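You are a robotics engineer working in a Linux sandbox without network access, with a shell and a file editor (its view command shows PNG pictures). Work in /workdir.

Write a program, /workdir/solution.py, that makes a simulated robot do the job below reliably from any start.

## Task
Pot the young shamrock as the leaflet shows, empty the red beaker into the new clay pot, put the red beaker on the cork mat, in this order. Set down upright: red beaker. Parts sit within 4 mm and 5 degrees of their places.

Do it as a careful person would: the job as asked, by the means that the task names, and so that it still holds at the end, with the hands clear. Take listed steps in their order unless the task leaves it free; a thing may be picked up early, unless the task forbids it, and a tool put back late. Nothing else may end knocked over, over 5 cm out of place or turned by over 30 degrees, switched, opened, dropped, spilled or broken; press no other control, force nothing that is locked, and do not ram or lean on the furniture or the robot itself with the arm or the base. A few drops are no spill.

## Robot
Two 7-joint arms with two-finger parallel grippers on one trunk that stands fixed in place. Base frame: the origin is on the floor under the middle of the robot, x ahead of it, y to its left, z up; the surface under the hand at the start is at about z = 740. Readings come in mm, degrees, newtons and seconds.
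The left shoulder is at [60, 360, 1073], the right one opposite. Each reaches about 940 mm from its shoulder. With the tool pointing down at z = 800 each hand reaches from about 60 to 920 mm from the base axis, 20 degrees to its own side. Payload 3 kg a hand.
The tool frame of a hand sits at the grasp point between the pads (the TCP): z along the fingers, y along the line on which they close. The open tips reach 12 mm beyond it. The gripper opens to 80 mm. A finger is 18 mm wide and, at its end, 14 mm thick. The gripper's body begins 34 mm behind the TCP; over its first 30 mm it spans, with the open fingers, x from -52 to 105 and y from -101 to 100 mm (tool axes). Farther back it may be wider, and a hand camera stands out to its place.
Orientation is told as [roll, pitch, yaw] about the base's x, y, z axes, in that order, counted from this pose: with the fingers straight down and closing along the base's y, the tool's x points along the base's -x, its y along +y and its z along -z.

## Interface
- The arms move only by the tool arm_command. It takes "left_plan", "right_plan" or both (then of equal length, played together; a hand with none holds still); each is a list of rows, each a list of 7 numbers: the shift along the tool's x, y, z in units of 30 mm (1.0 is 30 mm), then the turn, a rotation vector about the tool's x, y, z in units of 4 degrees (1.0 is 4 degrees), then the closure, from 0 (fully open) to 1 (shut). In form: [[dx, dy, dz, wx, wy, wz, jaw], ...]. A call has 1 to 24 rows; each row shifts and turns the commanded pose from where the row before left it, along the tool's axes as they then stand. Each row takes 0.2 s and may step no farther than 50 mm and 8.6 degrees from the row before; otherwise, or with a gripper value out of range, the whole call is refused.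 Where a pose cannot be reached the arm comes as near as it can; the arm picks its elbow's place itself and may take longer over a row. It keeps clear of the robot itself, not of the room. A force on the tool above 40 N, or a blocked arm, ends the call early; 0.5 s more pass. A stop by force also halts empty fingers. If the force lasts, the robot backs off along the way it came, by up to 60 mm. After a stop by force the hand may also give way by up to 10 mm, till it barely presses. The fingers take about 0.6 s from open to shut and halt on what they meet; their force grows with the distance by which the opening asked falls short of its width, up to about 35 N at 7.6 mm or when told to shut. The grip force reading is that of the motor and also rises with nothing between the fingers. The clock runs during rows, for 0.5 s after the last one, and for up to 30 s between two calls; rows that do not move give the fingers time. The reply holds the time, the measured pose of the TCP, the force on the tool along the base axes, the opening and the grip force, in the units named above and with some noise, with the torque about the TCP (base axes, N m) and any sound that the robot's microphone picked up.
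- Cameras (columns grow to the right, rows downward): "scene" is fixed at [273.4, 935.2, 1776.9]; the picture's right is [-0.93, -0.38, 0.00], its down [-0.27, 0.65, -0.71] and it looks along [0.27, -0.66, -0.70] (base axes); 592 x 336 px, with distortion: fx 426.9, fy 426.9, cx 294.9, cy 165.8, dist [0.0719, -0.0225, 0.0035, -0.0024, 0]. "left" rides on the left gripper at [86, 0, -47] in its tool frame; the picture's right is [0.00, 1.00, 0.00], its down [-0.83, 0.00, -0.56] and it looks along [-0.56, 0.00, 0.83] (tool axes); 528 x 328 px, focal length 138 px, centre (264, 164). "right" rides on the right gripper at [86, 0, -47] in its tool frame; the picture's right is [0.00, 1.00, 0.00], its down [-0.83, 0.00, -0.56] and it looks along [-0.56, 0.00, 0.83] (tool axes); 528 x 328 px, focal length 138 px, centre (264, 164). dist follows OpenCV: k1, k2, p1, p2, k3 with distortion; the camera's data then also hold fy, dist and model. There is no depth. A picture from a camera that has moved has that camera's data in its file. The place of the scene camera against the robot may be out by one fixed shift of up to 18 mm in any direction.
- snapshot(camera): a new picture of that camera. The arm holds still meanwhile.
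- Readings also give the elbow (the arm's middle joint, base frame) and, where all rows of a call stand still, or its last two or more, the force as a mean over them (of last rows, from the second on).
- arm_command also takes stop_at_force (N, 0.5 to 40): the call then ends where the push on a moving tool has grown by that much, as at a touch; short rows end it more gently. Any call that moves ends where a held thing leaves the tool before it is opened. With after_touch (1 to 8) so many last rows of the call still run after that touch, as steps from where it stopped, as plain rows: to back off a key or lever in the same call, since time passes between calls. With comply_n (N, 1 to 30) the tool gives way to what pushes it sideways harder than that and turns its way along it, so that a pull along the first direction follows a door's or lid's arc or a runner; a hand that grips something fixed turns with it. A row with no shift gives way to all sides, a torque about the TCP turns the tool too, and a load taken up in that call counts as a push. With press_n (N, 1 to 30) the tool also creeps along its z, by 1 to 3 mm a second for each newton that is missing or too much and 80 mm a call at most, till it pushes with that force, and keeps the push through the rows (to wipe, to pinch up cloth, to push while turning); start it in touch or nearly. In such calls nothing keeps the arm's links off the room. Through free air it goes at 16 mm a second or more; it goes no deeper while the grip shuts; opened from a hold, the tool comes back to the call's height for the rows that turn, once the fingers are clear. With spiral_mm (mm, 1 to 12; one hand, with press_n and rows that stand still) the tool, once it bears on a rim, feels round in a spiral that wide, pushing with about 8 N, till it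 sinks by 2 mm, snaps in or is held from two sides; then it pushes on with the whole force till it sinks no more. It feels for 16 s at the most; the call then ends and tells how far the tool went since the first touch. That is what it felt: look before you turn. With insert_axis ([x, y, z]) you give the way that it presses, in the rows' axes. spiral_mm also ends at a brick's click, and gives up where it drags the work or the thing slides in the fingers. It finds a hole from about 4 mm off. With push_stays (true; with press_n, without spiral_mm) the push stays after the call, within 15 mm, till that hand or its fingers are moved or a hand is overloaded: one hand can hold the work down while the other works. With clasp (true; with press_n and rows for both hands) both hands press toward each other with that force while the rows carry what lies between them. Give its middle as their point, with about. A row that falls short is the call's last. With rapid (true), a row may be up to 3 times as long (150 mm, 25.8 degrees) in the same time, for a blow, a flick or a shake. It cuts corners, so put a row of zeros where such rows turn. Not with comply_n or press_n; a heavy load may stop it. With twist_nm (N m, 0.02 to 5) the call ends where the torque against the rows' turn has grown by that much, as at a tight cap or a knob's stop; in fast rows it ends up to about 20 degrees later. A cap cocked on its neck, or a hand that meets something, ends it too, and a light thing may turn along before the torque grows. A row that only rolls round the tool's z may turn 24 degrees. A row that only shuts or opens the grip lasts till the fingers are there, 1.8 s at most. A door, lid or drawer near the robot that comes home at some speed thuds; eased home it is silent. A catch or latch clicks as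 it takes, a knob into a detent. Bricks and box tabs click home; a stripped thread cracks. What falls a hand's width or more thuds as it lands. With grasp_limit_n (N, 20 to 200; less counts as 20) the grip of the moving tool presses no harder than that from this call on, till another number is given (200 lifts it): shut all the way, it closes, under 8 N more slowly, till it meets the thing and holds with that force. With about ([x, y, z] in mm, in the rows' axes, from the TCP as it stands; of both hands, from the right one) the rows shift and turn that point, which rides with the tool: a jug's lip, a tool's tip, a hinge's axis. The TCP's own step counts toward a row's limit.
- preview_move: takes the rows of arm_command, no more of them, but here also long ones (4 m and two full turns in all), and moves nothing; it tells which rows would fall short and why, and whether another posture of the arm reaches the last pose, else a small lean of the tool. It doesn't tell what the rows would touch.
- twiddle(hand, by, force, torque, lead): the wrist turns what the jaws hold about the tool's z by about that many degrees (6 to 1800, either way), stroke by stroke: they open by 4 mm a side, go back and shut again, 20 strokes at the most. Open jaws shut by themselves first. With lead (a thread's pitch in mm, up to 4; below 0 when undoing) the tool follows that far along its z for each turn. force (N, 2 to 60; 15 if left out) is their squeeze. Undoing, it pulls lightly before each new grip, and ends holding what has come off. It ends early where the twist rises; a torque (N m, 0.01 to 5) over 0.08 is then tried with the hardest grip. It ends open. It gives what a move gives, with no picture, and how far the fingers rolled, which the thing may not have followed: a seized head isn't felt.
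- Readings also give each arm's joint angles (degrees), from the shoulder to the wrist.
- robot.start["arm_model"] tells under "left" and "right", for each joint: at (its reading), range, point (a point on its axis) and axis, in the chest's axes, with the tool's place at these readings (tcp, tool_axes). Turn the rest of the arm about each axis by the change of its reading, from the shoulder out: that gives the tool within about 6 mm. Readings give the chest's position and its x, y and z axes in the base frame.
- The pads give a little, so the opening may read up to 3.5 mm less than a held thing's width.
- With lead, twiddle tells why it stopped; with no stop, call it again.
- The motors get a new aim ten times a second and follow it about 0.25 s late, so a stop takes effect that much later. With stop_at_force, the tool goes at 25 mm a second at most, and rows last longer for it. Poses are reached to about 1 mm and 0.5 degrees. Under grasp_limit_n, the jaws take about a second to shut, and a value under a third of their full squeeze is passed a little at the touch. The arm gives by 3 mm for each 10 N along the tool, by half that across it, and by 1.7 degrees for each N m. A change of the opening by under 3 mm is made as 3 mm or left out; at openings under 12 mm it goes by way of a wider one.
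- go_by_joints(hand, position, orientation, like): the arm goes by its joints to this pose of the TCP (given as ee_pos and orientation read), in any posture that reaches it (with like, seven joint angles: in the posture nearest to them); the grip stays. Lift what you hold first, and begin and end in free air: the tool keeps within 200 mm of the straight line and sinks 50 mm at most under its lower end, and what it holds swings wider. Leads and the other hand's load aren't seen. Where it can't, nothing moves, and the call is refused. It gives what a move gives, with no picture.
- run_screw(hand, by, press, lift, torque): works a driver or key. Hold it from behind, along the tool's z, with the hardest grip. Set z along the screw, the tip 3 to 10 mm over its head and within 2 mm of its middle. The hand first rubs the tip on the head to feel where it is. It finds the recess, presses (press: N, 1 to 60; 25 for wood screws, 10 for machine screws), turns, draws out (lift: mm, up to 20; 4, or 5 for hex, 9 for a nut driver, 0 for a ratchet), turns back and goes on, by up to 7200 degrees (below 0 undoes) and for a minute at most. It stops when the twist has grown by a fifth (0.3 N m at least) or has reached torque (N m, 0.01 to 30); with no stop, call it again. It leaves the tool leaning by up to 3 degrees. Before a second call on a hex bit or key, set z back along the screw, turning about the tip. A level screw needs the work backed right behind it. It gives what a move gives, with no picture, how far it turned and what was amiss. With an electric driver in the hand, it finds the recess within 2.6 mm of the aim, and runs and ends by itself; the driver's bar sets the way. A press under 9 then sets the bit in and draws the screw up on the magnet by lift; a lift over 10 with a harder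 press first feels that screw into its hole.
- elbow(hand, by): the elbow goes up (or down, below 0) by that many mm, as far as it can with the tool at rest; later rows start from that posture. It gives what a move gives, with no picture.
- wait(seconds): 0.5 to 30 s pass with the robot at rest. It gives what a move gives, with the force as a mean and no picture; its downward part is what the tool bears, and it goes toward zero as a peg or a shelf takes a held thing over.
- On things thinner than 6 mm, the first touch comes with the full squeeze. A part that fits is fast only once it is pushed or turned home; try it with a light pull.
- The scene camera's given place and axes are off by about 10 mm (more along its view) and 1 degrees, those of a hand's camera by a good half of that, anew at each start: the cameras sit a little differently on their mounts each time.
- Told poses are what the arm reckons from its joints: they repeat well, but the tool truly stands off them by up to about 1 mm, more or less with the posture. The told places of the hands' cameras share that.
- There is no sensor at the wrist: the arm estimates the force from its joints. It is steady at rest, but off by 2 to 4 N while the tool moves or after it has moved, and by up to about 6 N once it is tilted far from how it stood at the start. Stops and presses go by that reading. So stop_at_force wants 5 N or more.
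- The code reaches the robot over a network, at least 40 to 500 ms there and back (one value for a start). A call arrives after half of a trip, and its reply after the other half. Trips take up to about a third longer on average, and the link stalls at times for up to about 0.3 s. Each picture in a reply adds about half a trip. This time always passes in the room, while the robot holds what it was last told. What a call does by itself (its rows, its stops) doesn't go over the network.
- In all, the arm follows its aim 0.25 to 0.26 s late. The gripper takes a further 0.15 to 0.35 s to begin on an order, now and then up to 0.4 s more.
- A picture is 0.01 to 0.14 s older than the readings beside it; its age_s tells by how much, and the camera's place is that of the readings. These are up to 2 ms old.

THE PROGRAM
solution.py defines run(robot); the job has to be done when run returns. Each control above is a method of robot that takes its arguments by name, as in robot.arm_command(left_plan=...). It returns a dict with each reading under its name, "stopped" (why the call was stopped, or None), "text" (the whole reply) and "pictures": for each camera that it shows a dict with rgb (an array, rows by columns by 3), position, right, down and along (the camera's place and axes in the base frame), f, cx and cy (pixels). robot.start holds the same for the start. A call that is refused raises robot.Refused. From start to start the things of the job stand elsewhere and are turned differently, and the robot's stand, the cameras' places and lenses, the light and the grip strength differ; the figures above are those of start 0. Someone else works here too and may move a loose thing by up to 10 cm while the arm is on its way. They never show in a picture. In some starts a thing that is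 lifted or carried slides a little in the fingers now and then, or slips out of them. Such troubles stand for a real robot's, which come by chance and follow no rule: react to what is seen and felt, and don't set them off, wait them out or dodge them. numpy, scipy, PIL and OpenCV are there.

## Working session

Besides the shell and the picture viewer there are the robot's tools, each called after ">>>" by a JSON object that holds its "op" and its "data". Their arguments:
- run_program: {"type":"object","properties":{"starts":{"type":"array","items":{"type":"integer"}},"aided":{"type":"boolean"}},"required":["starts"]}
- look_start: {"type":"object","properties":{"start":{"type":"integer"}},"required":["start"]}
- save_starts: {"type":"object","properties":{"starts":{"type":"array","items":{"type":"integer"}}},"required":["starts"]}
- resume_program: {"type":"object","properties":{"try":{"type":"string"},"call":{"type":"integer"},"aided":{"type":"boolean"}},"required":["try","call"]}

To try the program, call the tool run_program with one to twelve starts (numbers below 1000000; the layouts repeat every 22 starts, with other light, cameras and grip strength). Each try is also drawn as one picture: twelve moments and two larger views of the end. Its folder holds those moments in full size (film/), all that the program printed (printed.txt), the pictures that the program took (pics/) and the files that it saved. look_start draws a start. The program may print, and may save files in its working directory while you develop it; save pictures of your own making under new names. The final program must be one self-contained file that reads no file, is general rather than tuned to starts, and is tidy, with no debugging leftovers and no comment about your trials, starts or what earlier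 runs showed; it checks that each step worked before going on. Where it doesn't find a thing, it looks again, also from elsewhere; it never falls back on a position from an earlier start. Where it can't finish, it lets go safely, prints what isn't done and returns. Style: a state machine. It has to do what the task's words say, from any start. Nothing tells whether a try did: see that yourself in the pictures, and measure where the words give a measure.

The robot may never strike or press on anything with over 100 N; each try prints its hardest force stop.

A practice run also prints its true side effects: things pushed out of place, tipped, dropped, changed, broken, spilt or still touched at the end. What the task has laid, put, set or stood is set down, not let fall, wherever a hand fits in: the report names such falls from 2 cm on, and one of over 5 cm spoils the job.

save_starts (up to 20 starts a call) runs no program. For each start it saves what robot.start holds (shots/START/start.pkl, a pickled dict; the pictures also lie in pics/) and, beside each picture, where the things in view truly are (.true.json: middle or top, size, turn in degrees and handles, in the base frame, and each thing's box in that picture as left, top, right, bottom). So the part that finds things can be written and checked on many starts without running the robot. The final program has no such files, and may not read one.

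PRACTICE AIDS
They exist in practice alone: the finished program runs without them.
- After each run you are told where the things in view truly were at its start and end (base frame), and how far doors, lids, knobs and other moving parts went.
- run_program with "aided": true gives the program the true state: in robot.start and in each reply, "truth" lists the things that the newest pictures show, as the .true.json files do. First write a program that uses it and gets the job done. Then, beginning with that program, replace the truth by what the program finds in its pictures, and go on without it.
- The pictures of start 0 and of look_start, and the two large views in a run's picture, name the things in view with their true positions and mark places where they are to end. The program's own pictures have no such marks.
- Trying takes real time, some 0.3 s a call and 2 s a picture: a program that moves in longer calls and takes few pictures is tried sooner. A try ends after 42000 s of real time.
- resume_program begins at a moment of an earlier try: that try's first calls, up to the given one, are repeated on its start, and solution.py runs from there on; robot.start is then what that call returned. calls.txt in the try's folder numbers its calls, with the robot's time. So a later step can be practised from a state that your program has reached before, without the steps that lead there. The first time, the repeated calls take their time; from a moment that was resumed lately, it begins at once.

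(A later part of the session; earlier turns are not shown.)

```bash
cd /workdir && cat src/40_planner.py
```

```text
# ------------------------------------------------------------------------------------------------------- grips

# A way to take a thing: the tool's pose in the thing's frame, and how much it is disliked.
Grip = namedtuple("Grip", "tool cost")

# How a thing is handled: its grips, the jaws' opening before the grip, on the thing and by stages after it, the
# squeeze, how far above its seat it may be let go where the hand fits no deeper, and its play in the tool's axes.
# The beaker may cling to one pad, so the jaws close in on it again to nudge it off.
Handling = namedtuple("Handling", "grips gap widths release squeeze drop play")

# The hand does not reach the pot's floor. A disc that falls flat may skid far aside, so it is let go tipped.
TIPPED = 9.0

# How far things move along their x while they are let go: away from a hand at the rim, or toward a low edge.
DRIFTS = {"saucer": -0.7, "pot": -0.5, "drainage disc": -0.3, "coir disc": 1.7}


def wall_grips(point, azimuth, lean, depth, sways=(0,)):
    """One finger on each side of a wall that faces an azimuth; the fingers lean inward and may sway along it."""
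    return [Grip(backed(frame(point, leaning(azimuth + 180, lean) @ turning(UP * side) @ turning((0, sway, 0))),
                        abs(sway) / 7 - depth), abs(sway) / 20) for side in (90, -90) for sway in sways]


def disc_grips(height):
    """The more the hand leans in the pot, the farther the disc has to fall; the last leans only serve to fetch it."""
    return [Grip(backed(frame(UP * (height - 4 + max(0, lean - 12) / 7), leaning(0, TIPPED + lean, camera_up)), 10),
                 abs(lean) / 5) for lean in (0, 7, -7, 14, -14, 19, 25, 31) for camera_up in (False, True)]


def tuft_grip(azimuth, radius, aside, height, skew, lean, cost):
    """A pinch on one tuft of leaves: the root ball is too soft to be gripped."""
    place = radius * heading(azimuth) + aside * heading(azimuth + 90) + UP * height
    return Grip(frame(place, leaning(azimuth + 180 + skew, lean)), cost)


HANDLING = {
    "stand": Handling([grip for azimuth, radius in ((0, 77.7), (90, 77.7), (180, 77.7), (270, 93.6)) for grip in
                       wall_grips(RECESS + radius * heading(azimuth) + UP * 21, azimuth, 0, 0, (0, 20, -20))],
                      68, (17, 56), (66,), 200, 0, (6, 1, 4, 3, 6, 2)),
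    "saucer": Handling(wall_grips((68.7, 0, 26.4), 0, 27, 2), 22, (2.5, 9), (18,), 200, 20, (6, 0.7, 4, 5, 8, 2)),
    "pot": Handling(wall_grips((67.5, 0, 86), 0, 7, 5), 34, (4.5, 12), (24,), 200, 0, (6, 1, 4, 8, 8, 2)),
    "drainage disc": Handling(disc_grips(12), 78, (51, 58), (57, 62), 20, 36, (3, 1, 3, 0, 0, 0)),
    "coir disc": Handling(disc_grips(13), 78, (51, 58), (57, 62), 20, 24, (3, 1, 3, 0, 0, 0)),
    "shamrock": Handling([tuft_grip(17, 13, -1.5, 104, -11, 22, 0), tuft_grip(17, 13, -1.5, 104, -11, 29, 0.3),
                          tuft_grip(165, 12, 2, 110, -4, 23, 2), tuft_grip(165, 12, 2, 110, -4, 29, 2.3),
                          tuft_grip(235, 13.5, 0, 105, -13, 13, 6), tuft_grip(306, 14, -6, 107, -13, 15, 10),
                          tuft_grip(306, 14, -6, 107, -13, 24, 12), tuft_grip(91, 8, 0, 109, -18, 15, 16)],
                         80, (28, 41), (44, 80), 20, 0, (4, 4, 1, 3, 3, 0)),
    "label": Handling([Grip(frame(UP * height, leaning(90, lean)), cost)
                       for lean, height, cost in ((20, 38, 0), (28, 38, 1), (35, 38, 2), (13, 42, 1.5), (7, 47, 3),
                                                  (19, 48, 3), (28, 48, 3), (-19, 48, 3), (-28, 48, 3))],
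                      72, (52, 57), (68,), 200, 0, (3, 0.5, 3, 0.5, 6, 1)),
    "beaker": Handling([Grip(backed(frame(UP * 70, leaning(0, 89.5, True)), 2), 0)],
                       80, (49, 58), (80, 62, 80, 62, 80), 200, 0, (6, 0.5, 2, 1, 8, 1)),
}
DISCS = ("drainage disc", "coir disc")
ROUND = ("saucer", "pot", *DISCS, "beaker")

# The pour: at each tilt of the beaker, how far its lip is from the pot's axis and above the pot's foot, and where it
# is in its sweep along the rim. Soil heaps up steeply, so the lip goes to and fro while most of it flows; the last
# crumbs lock together and only slide off a very steep wall.
POUR = np.array([(0, 104, 250, 1), (30, 94, 226, 1), (60, 76, 168, 1), (80, 64, 122, 1), (100, 62, 95, 1),
                 (115, 63.5, 101, 1), (117.5, 64.5, 102, 0), (120, 65, 104, 1), (122.5, 65.5, 106, 0),
                 (125, 66.5, 109, 1), (127.5, 67.5, 112, 0), (140, 72, 125, 0), (152, 72, 141, 0)])
LEAD_IN = (0, 0.5, 1, 1.5, 2, 3)
LEG = 6
STAGES = np.transpose([np.interp([*LEAD_IN, *4 + np.arange(8 * LEG + 1) / LEG], range(len(POUR)), column)
                       for column in POUR.T])
LIP = np.array([29.0, 0.0, 140.0])

# One heap would reach the rim, so the soil goes to two places. The stages at which the lip is midway in its sweep,
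# and at which half of the soil is out.
MIDWAY, HALF = len(LEAD_IN) + 3 * LEG // 2, len(LEAD_IN) + 3 * LEG

# The ways to pour: where the lip ends, seen from the shamrock, on which side the hand is, and how wide the sweep is.
# The best come first: a narrow sweep makes a high heap, and the last crumbs glance off leaves that reach far out.
POURS = sorted(product(range(0, 360, 10), (90, -90, 60, -60), (65, 48, 30)),
               key=lambda pour: FOLIAGE[pour[0] // 10] - pour[2] / 2)

# The tilts of the pot while discs are shaken out of it, and how far its foot is from where they come to lie.
DUMP = ((0, 0), (25, 50), (50, 90), (75, 120), (85, 130), (100, 160), (100, 210))


def spins(pose, step=15):
    return np.array([pose @ upright(yaw=yaw) for yaw in range(0, 360, step)])


def aspects(name, pose):
    """The poses that a thing may be said to have: a round one has many."""
    return spins(pose, 6 if name in DISCS else 15) if name in ROUND else pose[None]


def placings(name, pose):
    """The goals of setting a thing down. A goal is a sequence of the thing's poses."""
    return (spins(pose) if name in ROUND + ("shamrock",) else pose[None])[:, None]


def seatings(name, pose):
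    """The goals of bringing a thing to its seat."""
    tip = frame((-DRIFTS.get(name, 0.0), 0, 0), turning((0, TIPPED * (name in DISCS), 0)))
    return placings(name, pose) @ tip


def nudgings(name, disc, seat):
    """The goals of pushing a disc in the pot to its seat with the label's stem, which gets deeper than a finger."""
    goals = []
    for skew, lean, face in product((0, 15, -15, 30, -30), (28, 24, 32), (0, 180)):
        line = upright(*place_of(disc), bearing(place_of(seat - disc)) - 90 + skew)
        way = place_of(inverse(line) @ seat)[1]
        # The stem's face meets the disc's upper edge 5 mm above the stem's end.
        touch = frame((0, -SHAPES[name].radius, SHAPES[name].height), turning((-lean, 0, 0))) @ frame((0, -2, -5))
        goals.append([line @ shifted(touch, (0, y, 0)) @ upright(yaw=face) for y in (-1.0, way)])
    return np.array(goals)


def pourings(world, earlier=None):
    """The goals of pouring, well away from an earlier one."""
    def stage(side, sweep, tilt, radius, height, share):
        # The beaker is skewed so that the hand stays off the leaves, and rolled so that the hand need not go so far.
        sense = np.sign(side)
        lip = upright(yaw=sense * sweep * share) @ upright(-radius, 0, height, -9 * sense)
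        roll = side + (85 * sense - side) * share * sweep / 100
        return lip @ frame(axes=turning((0, tilt, 0))) @ upright(*-LIP, roll)

    swings = {kind: np.array([stage(*kind, *row) for row in STAGES]) for kind in {pour[1:] for pour in POURS}}
    middle = place_of(world["pot"]) + place_of(world["shamrock"] - world["pot"]) * (0.5, 0.5, 0)
    goals = np.array([upright(*middle, yaw_of(world["shamrock"]) + end + 180) @ swings[side, sweep]
                      for end, side, sweep in POURS])
    if earlier is None:
        return goals
    return goals[np.linalg.norm(apply((goals - earlier)[:, MIDWAY], LIP[None])[:, 0], axis=1) > 72]


# ---------------------------------------------------------------------------------------------------- planning

STANDOFF = 45.0

Transfer = namedtuple("Transfer", "cost arm name start grip joints goals")
Delivery = namedtuple("Delivery", "path goal")


def densified(poses, step=25.0, turn=10.0):
    dense = [poses[0]]
    for first, second in zip(poses, poses[1:]):
        count = int(max(np.divide(apart(first, second), (step, turn)))) + 1
        dense += [blend(first, second, share / count) for share in range(1, count + 1)]
    return np.array(dense)


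def aloft(tool):
    """A tool pose, raised until the hand passes over everything on the table."""
    return shifted(tool, UP * max(0.0, TABLE + 350 - 100 * tool[2, 2] ** 2 - tool[2, 3]))


def assess(arm, tools, riders, world, margin):
    """The cost of each sequence of tool poses, infinite if it is out of reach or too tight, and its first posture."""
    count, length = tools.shape[:2]
    costs, joints, gaps = np.full(count, np.inf), np.zeros((count, 7)), np.zeros(count)
    near = np.linalg.norm(place_of(backed(tools, HAND)) - arm.chain.shoulder, axis=-1).max(axis=1) < REACH
    gaps[near] = [world.clearance(sequence, riders).min() for sequence in tools[near]]
    free = gaps >= margin * arm.caution
    if free.any():
        postures, strain = arm.chain.solve(tools[free].reshape(-1, 4, 4), arm.caution)
        strain[arm.chain.clearance(postures, world) < 6 * arm.caution] = np.inf
        costs[free] = strain.reshape(-1, length).max(axis=1) + 20 / (gaps[free] + 5)
        joints[free] = postures[::length]
    return costs, joints


def passable(arm, joints, tools, world):
    """The last posture on a way through tool poses; None if the arm cannot follow it or would touch something."""
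    postures, strain = arm.chain.trace(joints, densified(tools), arm.caution)
    free = np.isfinite(strain) and arm.chain.clearance(postures, world).min() > 5 * arm.caution - 1
    return postures[-1] if free else None


def assess_picks(arm, name, starts, grip, world):
    tools = starts @ grip
    before = backed(tools, STANDOFF)
    keys = np.stack([tools, before, shifted(before, UP * 60), np.array([aloft(tool) for tool in before])], axis=1)
    return assess(arm, keys, gripper_points(HANDLING[name].gap), world.without(name), 2.0)


def assess_goals(arm, name, goals, grip, world):
    """The cost and first posture of each goal, and the goals raised to where the hand fits.

    Goals of several poses come in the order of their merit.
    """
    handling, world = HANDLING[name], world.without(name)
    riders = gripper_points(handling.release[-1])
    if goals.shape[1] > 1:
        riders = np.vstack([gripper_points(handling.widths[1]), apply(inverse(grip), SHAPES[name].skin)])
        costs, joints = assess(arm, goals[:, ::3] @ grip, riders, world.without(*DISCS), 1.0)
        for k in np.flatnonzero(np.isfinite(costs)):
            costs[k] += np.inf if passable(arm, joints[k], goals[k] @ grip, world) is None else 0.0
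        return costs + np.linspace(0, 15, len(goals)), joints, goals
    goals, tight = goals.copy(), np.ones(len(goals), bool)
    # A thing that has slid upward in the jaws may have to drop that much farther.
    slide = max(0.0, min(each.tool[2, 3] for each in handling.grips) - grip[2, 3])
    for _ in range(int(handling.drop + slide) // 2):
        tools = goals[tight, 0] @ grip
        tight[tight] = (world.clearance(tools, riders, 3.0) < 1.5) | (backed(tools, HAND)[:, 2, 3] < TABLE + WRIST)
        if not tight.any():
            break
        goals[tight, 0, 2, 3] += 2
    tools = goals[:, 0] @ grip
    return (*assess(arm, np.stack([tools, backed(tools, STANDOFF)], axis=1), riders, world, 1.5), goals)


def carry_path(name, start, end, turn, nod, grip, world):
    """Poses of a thing from start to end: it turns about the vertical, nods on the way and passes low over others."""
    count = int(max(np.linalg.norm(place_of(end - start)[:2]) / 25, abs(turn) / 10, nod / 4)) + 2
    turned = frame(place_of(start), turning(UP * turn) @ start[:3, :3])
    shares = np.linspace(0, 1, count)[:, None]
    track = np.array([blend(turned, end, share) for share in shares])
    nods = np.minimum(1.0, 2 * np.sin(np.pi * shares)) * (0, nod, 0)
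    track[:, :3, :3] = turning((shares - 1) * turn * UP) @ track[:, :3, :3] @ turning(nods)
    riders = np.vstack([SHAPES[name].skin, apply(grip, gripper_points(HANDLING[name].widths[1]))])
    track[1:-1, 2, 3] = min(start[2, 3], end[2, 3])
    tight = np.ones(count, bool)
    while tight.any():
        tight[tight] = world.clearance(track[tight], riders) < 22
        track[tight, 2, 3] += 8
    heights = maximum_filter1d(track[:, 2, 3], 5)
    track[:, 2, 3] = np.minimum(np.maximum.accumulate(heights), np.maximum.accumulate(heights[::-1])[::-1])
    return track


def deliver(arm, joints, name, start, goal, grip, world):
    """The way on which an arm takes a held thing from its pose to just above a goal; None if there is none."""
    world = world.without(name)
    turn = wrapped(yaw_of(goal[0]) - yaw_of(start))
    turns = [turn, turn - 360 * np.sign(turn)][:1 + (abs(turn) > 90)]
    # A level hand gets from pointing left to pointing right only by nodding, which the deep beaker allows.
    for nod, turn in product((0, 60) if name == "beaker" else (0,), turns):
        path = carry_path(name, start, goal[0], turn, nod, grip, world)
        if passable(arm, joints, np.concatenate([[start], path, goal]) @ grip, world) is not None:
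            return Delivery(path, goal)
    return None


def posture_change(first, second):
    return np.abs(first - second) @ (0.3, 0.3, 1.0, 0.3, 1.5, 0.5, 0.5)


def plan_delivery(arm, name, start, goals, world):
    """The best way to one of the goals for the thing that an arm holds."""
    grip = inverse(start) @ arm.pose
    costs, joints, goals = assess_goals(arm, name, goals, grip, world)
    costs += posture_change(joints, arm.joints) + np.linalg.norm(place_of(goals[:, 0] - start), axis=1) / 100
    ways = (deliver(arm, arm.joints, name, start, goals[k], grip, world)
            for k in np.argsort(costs)[:12] if np.isfinite(costs[k]))
    return next(filter(None, ways), None)


def plan_transfer(arms, name, goals, world):
    """The best arm and grip to take a thing to one of the goals; None if there is none."""
    starts, options = aspects(name, world[name]), []
    for arm, grip in product(arms, HANDLING[name].grips):
        pick_costs, picks = assess_picks(arm, name, starts, grip.tool, world)
        if np.isfinite(pick_costs).any():
            goal_costs, places, raised_goals = assess_goals(arm, name, goals, grip.tool, world)
            costs = grip.cost + pick_costs[:, None] + goal_costs + posture_change(picks[:, None], places)
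            options += [(Transfer(costs[i, j], arm, name, starts[i], grip.tool, picks[i], goals), raised_goals[j])
                        for i, j in zip(*np.nonzero(np.isfinite(costs)))]
    for transfer, goal in sorted(options, key=lambda option: option[0].cost)[:25]:
        arm, tool = transfer.arm, transfer.start @ transfer.grip
        before = backed(tool, STANDOFF)
        if (passable(arm, transfer.joints, [tool, before, aloft(before)], world.without(name)) is not None
                and deliver(arm, transfer.joints, name, transfer.start, goal, transfer.grip, world)):
            return transfer
    return None


def free_spots(name, world, ground):
    """Places on the known ground where a thing can be put aside, and the room round it there."""
    spots = raised(grid_of(TABLE_REGION, 20.0), TABLE).reshape(-1, 3)
    spots = spots[[cv2.pointPolygonTest(ground, tuple(spot[:2]), True) > 0.7 * SHAPES[name].radius for spot in spots]]
    room = np.min([world.without(name).distance(spots + UP * z, 180.0, table=False) for z in (3, 80)], axis=0)
    room -= SHAPES[name].radius
    return spots[room > 14], room[room > 14]


def spread_spots(arms, name, world, ground, central):
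    """A few free spots, well apart: the roomy and near ones first, and if asked those that both arms reach."""
    spots, room = free_spots(name, world, ground)
    reaches = [np.linalg.norm((spots - arm.chain.shoulder)[:, :2], axis=1) for arm in arms]
    reach = np.max(reaches, axis=0) if central else np.min(reaches, axis=0) + 30
    # The shamrock only hangs by its leaves, so its way is kept short.
    ways = np.linalg.norm(spots - place_of(world[name]), axis=1) / (60 if name == "shamrock" else 300)
    costs = np.maximum(reach, 730) / 30 + 100 / room + ways
    for _ in range(8):
        if np.isfinite(costs).any():
            spot = spots[costs.argmin()]
            costs[np.linalg.norm(spots - spot, axis=1) < 55] = np.inf
            yield spot


def pickable(arms, name, world):
    return any(np.isfinite(assess_picks(arm, name, aspects(name, world[name]), grip.tool, world)[0]).any()
               for arm, grip in product(arms, HANDLING[name].grips))


def plan_detour(arms, name, goals, world, ground, other, limit):
    """Put the thing itself, or another one that is in its way, aside, so that the transfer costs less than a limit."""
    if not pickable(arms, other, world):
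        return None
    for spot in spread_spots(arms, other, world, ground, other == name):
        options = []
        for yaw in range(0, 360, 60) if other == name == "shamrock" else [0]:
            aside = upright(*spot, yaw)
            second = plan_transfer(arms, name, goals, world.moved(other, aside))
            if second and second.cost < limit:
                any_turn = other in ROUND or other != name
                options.append((second.cost, placings(other, aside) if any_turn else aside[None, None]))
        for _, asides in sorted(options, key=lambda option: option[0]):
            first = plan_transfer(arms, other, asides, world)
            if first:
                return first
    return None


def plan_clearing(arms, name, goals, world, ground, loose):
    """Where no single detour helps, put the loose thing that is nearest to the thing or its goal farther away."""
    def nearness(place):
        return min(np.linalg.norm((place - place_of(pose))[:2]) for pose in (world[name], goals[0, -1]))

    for other in sorted(set(loose) - {name}, key=lambda other: nearness(place_of(world[other]))):
        for spot in spread_spots(arms, other, world, ground, False):
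            if nearness(spot) > max(220.0, nearness(place_of(world[other])) + 50):
                transfer = plan_transfer(arms, other, placings(other, frame(spot)), world)
                if transfer:
                    return transfer
    return None


def plan_step(arms, name, goals, world, ground, loose):
    """The next transfer toward taking a thing to a goal; it may put a loose thing, or this one, aside first."""
    direct = plan_transfer(arms, name, goals, world)
    if direct and direct.cost < 15:
        return direct
    limit = direct.cost - 6 if direct else np.inf
    for other in loose:
        freed = other != name and plan_transfer(arms, name, goals, world.without(other))
        detour = freed and freed.cost < limit and plan_detour(arms, name, goals, world, ground, other, limit)
        if detour:
            return detour
    transfer = name in loose and plan_detour(arms, name, goals, world, ground, name, limit) or direct
    hopeful = not transfer and (name in loose or plan_transfer(arms, name, goals, world.without(*loose)))
    return plan_clearing(arms, name, goals, world, ground, loose) if hopeful else transfer


def assembled(world, stand):
    return World({**world, "stand": stand, **{name: stand @ seat for name, seat in SEATS.items()}})


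def workable(arms, world, stand):
    """Whether, with the stand in this pose, a disc can be nudged any way, the label put in and the soil poured."""
    def easy(name, goals, world):
        transfer = plan_transfer(arms, name, goals, world)
        return transfer and transfer.cost < 16

    done = assembled(world, stand).without("beaker").moved("label", world["label"])
    disc, grip = done["drainage disc"], HANDLING["beaker"].grips[0].tool
    return (easy("label", (stand @ SEATS["label"])[None, None], done)
            and all(easy("label", nudgings("drainage disc", shifted(disc, 4 * heading(azimuth)), disc),
                         done.without("shamrock")) for azimuth in range(0, 360, 90))
            and any(np.isfinite(assess_goals(arm, "beaker", pourings(done), grip, assembled(done, stand))[0]).any()
                    for arm in arms))


def plan_stand(arms, world, ground):
    """The smallest move of the stand that makes it workable; None if there is none."""
    def effort(stand):
        distance, turn = apart(stand, world["stand"])
        reach = min(np.linalg.norm(place_of(stand) - arm.chain.shoulder) for arm in arms)
        return distance / 44 + turn / 26 + 3 * (distance > 45 or turn > 27) + reach / 200

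    stands = [shifted(world["stand"], distance * heading(azimuth)) @ upright(yaw=turn)
              for distance in (0, 30, 44, 70, 100, 140) for azimuth in range(0, 360 if distance else 1, 30)
              for turn in (0, 13, -13, 26, -26, 50, -50, 90, -90, 135, -135, 180)]
    skin = SHAPES["stand"].skin
    for stand in sorted(stands, key=effort) if pickable(arms, "stand", world) else ():
        if (min(cv2.pointPolygonTest(ground, tuple(p[:2]), True) for p in apply(stand, skin[::7])) > -15
                and world.without("stand").clearance(stand[None], skin, table=False)[0] > 10
                and workable(arms, world, stand)):
            transfer = plan_transfer(arms, "stand", stand[None, None], world)
            if transfer:
                return transfer
    return None


def plan_dump(arms, world, ground):
    """The transfer that lays the pot over on a free spot, with the hand on top, and draws it from under the discs."""
    def stage(tilt, shift):
        axes = turning((0, -tilt, 0))
        return frame((shift, 0, 8 - (SHAPES["pot"].skin @ axes[2]).min()), axes)

    swing = np.array([stage(*row) for row in DUMP])
    goals = [pose @ swing for spot in spread_spots(arms, "pot", world, ground, False) for pose in spins(frame(spot))]
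    return goals and plan_transfer(arms, "pot", np.array(goals), world)


def plan_pose(arm, tools, opening, world):
    """The easiest of some poses for an empty hand, and its posture; None if none will do."""
    costs, joints = assess(arm, tools[:, None], gripper_points(opening), world, 12.0)
    best = np.argmin(costs + posture_change(joints, arm.joints))
    return (tools[best], joints[best]) if np.isfinite(costs[best]) else None


def plan_peek(arm, name, start, target, side, world):
    """The way to a pose from which the camera of a loaded hand sees the target past one side of the load."""
    grip = inverse(start) @ arm.pose
    goals = []
    for axes in (spins(start) @ grip)[:, :3, :3]:
        eye = target - 380 * unit(axes @ (GAZE + (0, 0.9 * side, 0)) - 0.3 * UP)
        goals.append([frame(eye - axes @ LENS, axes) @ inverse(grip)])
    return plan_delivery(arm, name, start, np.array(goals), world)
```

```bash
cd /workdir; cat build.sh; cat debug_tail.py | head -120
```

```text
#!/bin/bash
# build.sh [debug [extra tail]]
cd /workdir; cat src/*.py > solution.py
[ -n "$1" ] && cat debug_tail.py >> solution.py
[ -n "$2" ] && cat "$2" >> solution.py
python3 -m py_compile solution.py && wc -l solution.py


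import pickle as _pk, traceback as _tb, time as _time
def tilt_of(pose): return np.degrees(np.arccos(np.clip(pose[2, 2], -1.0, 1.0)))
_NAMES={'wooden pot stand':'stand','yellow name label':'label','glazed saucer':'saucer','new clay pot':'pot','drainage disc':'drainage disc','coir disc':'coir disc','young shamrock':'shamrock','red beaker':'beaker','cork mat':'mat','little label block':'block','leaflet':'leaflet'}
class _Spy:
    def __init__(s,r):
        s.r=r; s.start=r.start; s.Refused=r.Refused; s.T={}; s.U={}; s.t=0; s.job=None; s.f=open('log.txt','w'); s.n=0; s.views=0; s.take(r.start,'start',{})
    def log(s,*a): print('%5.1f #%d'%(s.t,s.n),*a,file=s.f,flush=True)
    def take(s,rep,what,kw):
        s.t=rep.get('time_s',s.t); j=s.job
        if rep.get('stopped'): s.log('   STOP',what,str(rep['stopped'])[:90])
        txt=rep.get('text','')
        for line in txt.split('\n'):
            if any(w in line.lower() for w in ('sound','heard','short','spiral','felt')): s.log('   TEXT',line[:5],line[line.find('can:')+4:][:110] if 'can:' in line else line[:160],np.round(rep.get(j.arm.side+'_joint angles',0)) if j and j.arm else '')
        for t in rep.get('truth') or []:
            k=_NAMES.get(t['name'])
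            if 'tuft' in t['name']: s.U[t['name'][:3]]=t
            if not k or 'centre' not in t: continue
            o=s.T.get(k); s.T[k]=t
            if o and j and not (j.name==k and j.arm and j.arm.closure==1):
                d=np.subtract(t['centre'],o['centre'])
                if np.linalg.norm(d[:2])>2.5: s.log('   MOVED',k,o['centre'],d,'yaw',t['yaw']-o['yaw'],'tilt',t['tilt'],what,'tcp',np.round(place_of(j.arm.pose)-o['centre']) if j.arm else '', '->',np.round(np.subtract(rep.get(j.arm.side+'_ee_pos',(0,0,0)),o['centre'])) if j.arm else '')
    def __getattr__(s,n):
        f=getattr(s.r,n)
        def g(**k):
            s.n+=1
            try: rep=f(**k)
            except s.Refused as e: s.log('   REFUSED',n,str(e)[:150]); raise
            s.take(rep,n,k); return rep
        return g
    def err(s,k,P):
        t=s.T.get(k)
        if not t or P is None: return '?'
        h={'shamrock':23,'leaflet':0}.get(k,SHAPES[k].height/2); d=apply(P,UP[None]*h)[0]-t['centre']
        per={'stand':360,'mat':90,'label':360,'shamrock':360}.get(k)
        return 'e(%.1f,%.1f,%.1f'%tuple(d)+(' y%.0f'%((yaw_of(P)-t['yaw']+per/2)%per-per/2) if per else '')+(' t%.0f/%d'%(tilt_of(P),t['tilt']) if t['tilt'] or tilt_of(P)>.5 else '')+')'
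    def miss(s,k):
        if k not in s.T or 'stand' not in s.T: return ''
        b=s.T['mat' if k=='beaker' else 'stand']; t=s.T[k]; P=upright(*b['centre'][:2],740,b['yaw'])@SEATS.get(k,np.eye(4))
        return 'TRUEMISS (%.1f,%.1f) z%d tilt%d'%(*((t['centre']-place_of(P))@P[:3,:3])[:2],t['foot_top_z'][0],t['tilt'])
def run(robot):
    S=_Spy(robot); job=S.job=Job(S); G=globals(); last={}
    def wrapf(n):
        f=G[n]
        def g(*a,**k):
            r=f(*a,**k); last[n]=r; return r
        G[n]=g
    for n in ('fit','fit_foliage','search','measure','fit_holes','fit_brim','fit_fallen'): wrapf(n)
    def F(k,w='measure'):
        r=last.get('fit',{}).get(k) if w=='fit' else last.get(w); return 's%.2f/%d %s'%(r.support,r.count,S.err(k,r.pose)) if r else ''
    def wrap(n,after):
        f=getattr(job,n)
        def g(*a,**k):
            t0=_time.process_time(); r=f(*a,**k); m=after(r,*a)
            if m is not None: S.log(n,m,'(%.0fs cpu)'%(_time.process_time()-t0) if n=='choose' else '')
            return r
        g.__name__=n; setattr(job,n,g)
    def looked(v,arm):
        S.views+=1
        if SAVE: _pk.dump(dict(rgb=v.rgb.astype(np.uint8),told=v.told,f=v.focal,c=v.centre,tool=v.tool,opening=v.opening,joints=arm.joints,load=dict(v.load),mount=v.camera.mount,white=v.camera.white,side=arm.side,world=dict(job.world),truth=dict(S.T)),open('v%03d.pkl'%S.views,'wb'))
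    wrap('look',looked)
    nm=lambda r:getattr(r,'__name__',r)
    wrap('survey',lambda r:' '.join(k[:4]+S.err(k,p) for k,p in job.world.items() if k!='leaflet')+' mounts %s'%[np.round(place_of(c.mount),1).tolist() for c in job.cameras.values()])
    wrap('choose',lambda r:'== %s: PRESS'%job.todo[0] if nm(r)=='press' else '== NO TRANSFER' if not job.transfer else r and '== %s: %s %s grip%d cost%.0f %s'%(job.todo[0],job.name,job.arm.side,[np.allclose(g.tool,job.transfer.grip) for g in HANDLING[job.name].grips].index(True),job.transfer.cost,'' if job.asides is None else 'ASIDE %s'%np.round(place_of(job.asides[0,0]))))
    wrap('dump',lambda r:'DUMPED -> %s %s'%(nm(r),[(S.T[k]['centre'],S.T[k]['tilt']) for k in DISCS]+[np.round(place_of(job.delivery.goal[0]))]))
    wrap('inspect',lambda r,k,*a:'v%d INSPECT %s %s %s'%(S.views,k,bool(r),F(k,'fit_fallen')))
    for n in ('approach','carry','divert','pour','recover'): wrap(n,lambda r:'-> '+nm(r) if nm(r) in('recover','divert','choose') else None)
    def slid():
        t=S.T.get(job.name); n=inverse(job.transfer.grip); h={'shamrock':23}.get(job.name,SHAPES[job.name].height/2)
        return np.round(apply(inverse(job.arm.pose),np.array([t['centre']]))[0]-apply(n,UP[None]*h)[0],1) if t else ''
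    wrap('grasp',lambda r:'open %.1f -> %s intool %s'%(job.arm.opening,nm(r),slid()))
    wrap('set_down',lambda r:'-> %s goal z%.0f %s'%(nm(r),job.delivery.goal[0,2,3],S.miss(job.name)))
    jd=job.judge
    def judge():
        k=job.todo[0]
        if k!='soil' and job.miss()<20:
            B=job.world['stand']; S.log('SEEN',k,'%.1f'%job.miss(),'seen (%.1f,%.1f)'%tuple((place_of(job.world[k]-B@SEATS[k])@B[:3,:3])[:2]) if k in SEATS else '',S.miss(k),'yaw %.0f'%yaw_of(B))
        return jd()
    job.judge=judge
    wrap('confirm',lambda r,k,v:'v%d %s %s %s'%(S.views,k,r,F(k))) 
    wrap('weigh_up',lambda r,v:'v%d %s o%.1f prior%s %s'%(S.views,r,v.opening,S.err(job.name,v.load[job.name]),F(job.name,'fit_brim' if job.name=='beaker' else 'measure')))
    wrap('examine',lambda r,k,*a:'v%d %s %s '%(S.views,k,bool(r))+('%.2f %s'%(last['fit_foliage'].support,S.err(k,last['fit_foliage'].pose)) if k=='shamrock' and 'fit_foliage' in last else F(k)))
    wrap('find',lambda r,k,*a:None if r and job.ground is None else 'v%d %s %s %.2f %s'%(S.views,k,r,last.get('search',(0,0))[1],F(k,'fit_holes' if k[0]=='d' else 'fit')))
    wrap('seek',lambda r,k:'v%d %s %s %s'%(S.views,k,bool(r),S.err(k,job.world.get(k))))
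    wrap('watch',lambda r,v:'v%d doubted %s'%(S.views,job.doubted) if job.doubted else None)
    ffs=job.feel_for_slot
    def feel(tool):
        n=S.n; r=ffs(tool); S.log('DABS',(S.n-n+1)//3,None if r is None else np.round(place_of(r-tool)@job.delivery.goal[0,:3,:3],1)[:2],'tilt',S.T['label']['tilt']); return r
    job.feel_for_slot=feel
    wrap('travel',lambda r,*a:None if r else 'FAILED')
    pour=job.pour
    def poured():
        G_=pourings(job.world); k_=np.abs(G_-job.delivery.goal)[:,:,:2].sum(axis=(1,2,3)).argmin(); R=apply(job.delivery.goal[-1],ring(29,140)); az=bearing(R[R[:,2].argmin()]-place_of(job.world['pot'])); S.log('POUR',POURS[k_],'az %.0f plant-rel %.0f'%(az,(az-S.T['shamrock']['yaw'])%360),S.err('pot',job.world['pot']),S.err('beaker',job.arm.pose@job.held),S.miss('shamrock')); r=pour(); S.log('POURED',S.miss('shamrock'),S.miss('coir disc'),S.miss('pot')); return r
    job.pour=poured
    nud=job.nudge
    def nudged():
        k=job.todo[0]; a=S.miss(k); g=job.delivery.goal; w=job.miss(); r=nud(); S.log('NUDGE',k,a,'>',S.miss(k),'way %.1f az %.0f'%(w+1,bearing(place_of(g[1]-g[0]))-S.T['stand']['yaw']),nm(r),S.miss('pot')); return r
    job.nudge=nudged
    rel=job.release
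    def release():
        k=job.name
        if not job.holding() or not job.delivery: return rel()
        cen=lambda:np.array(S.T[k]['centre'],float)
        g=place_of(job.delivery.goal[0])+UP*{'shamrock':23}.get(k,SHAPES[k].height/2); a=cen(); t=S.T[k]['tilt']; o=job.arm.opening; P=job.arm.pose; rel(); b=cen()
        y=unit((job.delivery.goal[0] if k in DISCS else P)[:3,1]*(1,1,0))*(-1 if k in DISCS else 1); ax=np.column_stack([np.cross(UP,y),y,UP])
        S.log('REL',k[:4],'g%d'%[np.allclose(x.tool,job.transfer.grip) for x in HANDLING[k].grips].index(True),'o%.1f t%d'%(o,t),*np.round((a-g)@ax,1),'>',*np.round((b-g)@ax,1))
    job.release=release
    HOOK(job,S)
    try: job.run()
    except Exception: S.log(_tb.format_exc()); print(_tb.format_exc()[-300:])
    if not job.todo and AFTER:
        pot=place_of(job.world['pot'])
        for d in ((0,0,290),(-110,-90,250),(-110,90,250)): job.look_from(pot+d,pot+UP*40)
        job.park(job.arm)
    S.log('END todo',job.todo,job.flaws,' '.join(k[:4]+' '+S.miss(k)[9:] for k in list(SEATS)+['beaker']))
SAVE=AFTER=True
def HOOK(job,S): pass
```

```bash
cd /workdir && cat src/20_arm.py | sed -n '/^class Arm/,$p'; cat mkresume.py; cat xw.sh; ls
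```

```text
class Arm:
    """One arm with its gripper. Both arms share one dict that holds the newest readings."""

    def __init__(self, robot, side, readings):
        self.robot, self.side, self.readings = robot, side, readings
        self.chain = Chain(readings["arm_model"][side], readings["chest position"], readings["chest axes"])
        self.outward = np.sign(self.chain.shoulder[1])
        self.closure, self.slipped, self.daring = 0.0, False, False

    def read(self, name):
        return self.readings[self.side + "_" + name]

    @property
    def pose(self):
        axes = Rotation.from_euler("xyz", self.read("orientation"), degrees=True).as_matrix() @ POINTING_DOWN
        return frame(self.read("ee_pos"), axes)

    @property
    def joints(self):
        return np.radians(self.read("joint angles"))

    @property
    def opening(self):
        return self.read("opening")

    @property
    def caution(self):
        """The share of its margins that a plan keeps: with a thing in hand or as a last resort, a tight way will do."""
        return 0.3 if self.closure == 1 or self.daring else 1.0

    def command(self, rows, **options):
        self.readings.update(self.robot.arm_command(**{self.side + "_plan": rows}, **options))
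        self.slipped |= "left the tool" in str(self.readings["stopped"])

    def follow(self, poses, step=30.0, turn=6.0, linger=1e-3, shake=0.0, **options):
        """Move through the poses, easing in and out. True if the tool got there.

        A row goes at most a step and a turn, and each leg lingers for at least so many rows. The tool may shake to
        and fro along its x on the way.
        """
        track = [self.pose] + list(poses)
        efforts = [max(*np.divide(apart(a, b), (step, turn)), linger) for a, b in zip(track, track[1:])]
        marks = np.concatenate([[0.0], np.cumsum(efforts)])
        calls = int(np.ceil(marks[-1] / 22))
        count = int(np.ceil(marks[-1] / calls + 1.6))
        pace = np.minimum(1.0, np.minimum(np.arange(1, count + 1), np.arange(count, 0, -1)) / 2.5)
        for call in range(calls):
            rows, last = [], self.pose
            for row, mark in enumerate((call + np.cumsum(pace) / pace.sum()) * marks[-1] / calls, 1):
                leg = min(np.searchsorted(marks, mark), len(efforts)) - 1
                pose = blend(track[leg], track[leg + 1], (mark - marks[leg]) / efforts[leg])
                pose = pose @ frame((shake * (-1) ** row * (row < count), 0.0, 0.0))
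                shift = last[:3, :3].T @ (place_of(pose) - place_of(last))
                rows.append([*(shift / 30).tolist(), *(turn_between(last, pose) / 4).tolist(), self.closure])
                last = pose
            self.command(rows, **options)
            distance, angle = apart(self.pose, last)
            if self.readings["stopped"] or distance > 5 or angle > 3:
                return False
        return True

    def swing(self, pose, joints):
        """Go by the joints to a pose, in the posture nearest to the given one. True if the tool got there."""
        angles = Rotation.from_matrix(pose[:3, :3] @ POINTING_DOWN).as_euler("xyz", degrees=True)
        try:
            self.readings.update(self.robot.go_by_joints(hand=self.side, position=place_of(pose).tolist(),
                                                         orientation=angles.tolist(),
                                                         like=np.degrees(joints).tolist()))
        except self.robot.Refused:
            return False
        distance, angle = apart(self.pose, pose)
        return distance < 8 and angle < 4

    def set_jaws(self, opening, **options):
        self.closure = float(np.clip(1 - opening / 80, 0.0, 1.0))
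        self.command([[0.0] * 6 + [self.closure]], **options)
        self.slipped = False


# mkresume.py run view first_todo -> prints tail that restores the job's state
import sys,pickle,glob,lib0
run,i,first=sys.argv[1],int(sys.argv[2]),sys.argv[3]; cams={}
for k in range(1,i+1):
    d=pickle.load(open('/workdir/runs/%s/v%03d.pkl'%(run,k),'rb')); cams[d['side']]=(d['mount'],d['white'])
    if k==11: g=d['world']
for k in range(i+1,200):
    if all(c[1] is not None for c in cams.values()): break
    e=pickle.load(open('/workdir/runs/%s/v%03d.pkl'%(run,k),'rb'))
    if cams[e['side']][1] is None: cams[e['side']]=(e['mount'],e['white'])
st=dict(cams={k:(m.tolist(),w.tolist()) for k,(m,w) in cams.items()},world={k:p.tolist() for k,p in d['world'].items()},g={k:p.tolist() for k,p in g.items()},side=d['side'],truth=d['truth'])
print('STATE=%r\nFIRST=%r\nMODEL=%r'%(st,first,lib0.MODEL))
print('''
_J=Job.__init__
def _init(self,robot):
    robot.start.setdefault('arm_model',MODEL); robot.start.setdefault('chest position',[0,0,1072.9]); robot.start.setdefault('chest axes',np.eye(3).tolist())
    _J(self,robot); robot.T.update(STATE['truth'])
    if 'left_ee_pos' not in self.readings: self.readings.update(robot.wait(seconds=.5))
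    for a in self.arms:
        self.cameras[a].mount,self.cameras[a].white=map(np.array,STATE['cams'][a.side])
        if a.side==STATE['side']: self.arm=a
    self.world=World({k:np.array(p) for k,p in STATE['world'].items()}); self.todo=self.todo[self.todo.index(FIRST):]
    self.ground=cv2.convexHull(np.vstack([apply(np.array(p),SHAPES[n].skin)[:,:2] for n,p in STATE['g'].items()]).astype(np.float32))
    self.survey=lambda:self.choose
Job.__init__=_init
''')
#!/bin/bash
cat src/*.py > solution.py; echo "SIDE='$1'; ACTS=$2" >> solution.py; cat /tmp/x_w.py >> solution.py
__pycache__
build.sh
bundle.py
carve.py
carve2.py
debug_tail.py
ed.py
ev.py
kin.py
lg.py
lg.sh
lib0.py
measure.py
mkresume.py
pics
runs
search.py
shots
show.py
showlog.py
showlog2.py
sm.sh
solution.py
src
start0
tmp
tools.py
xl.sh
xp.sh
xr.sh
xw.sh
```

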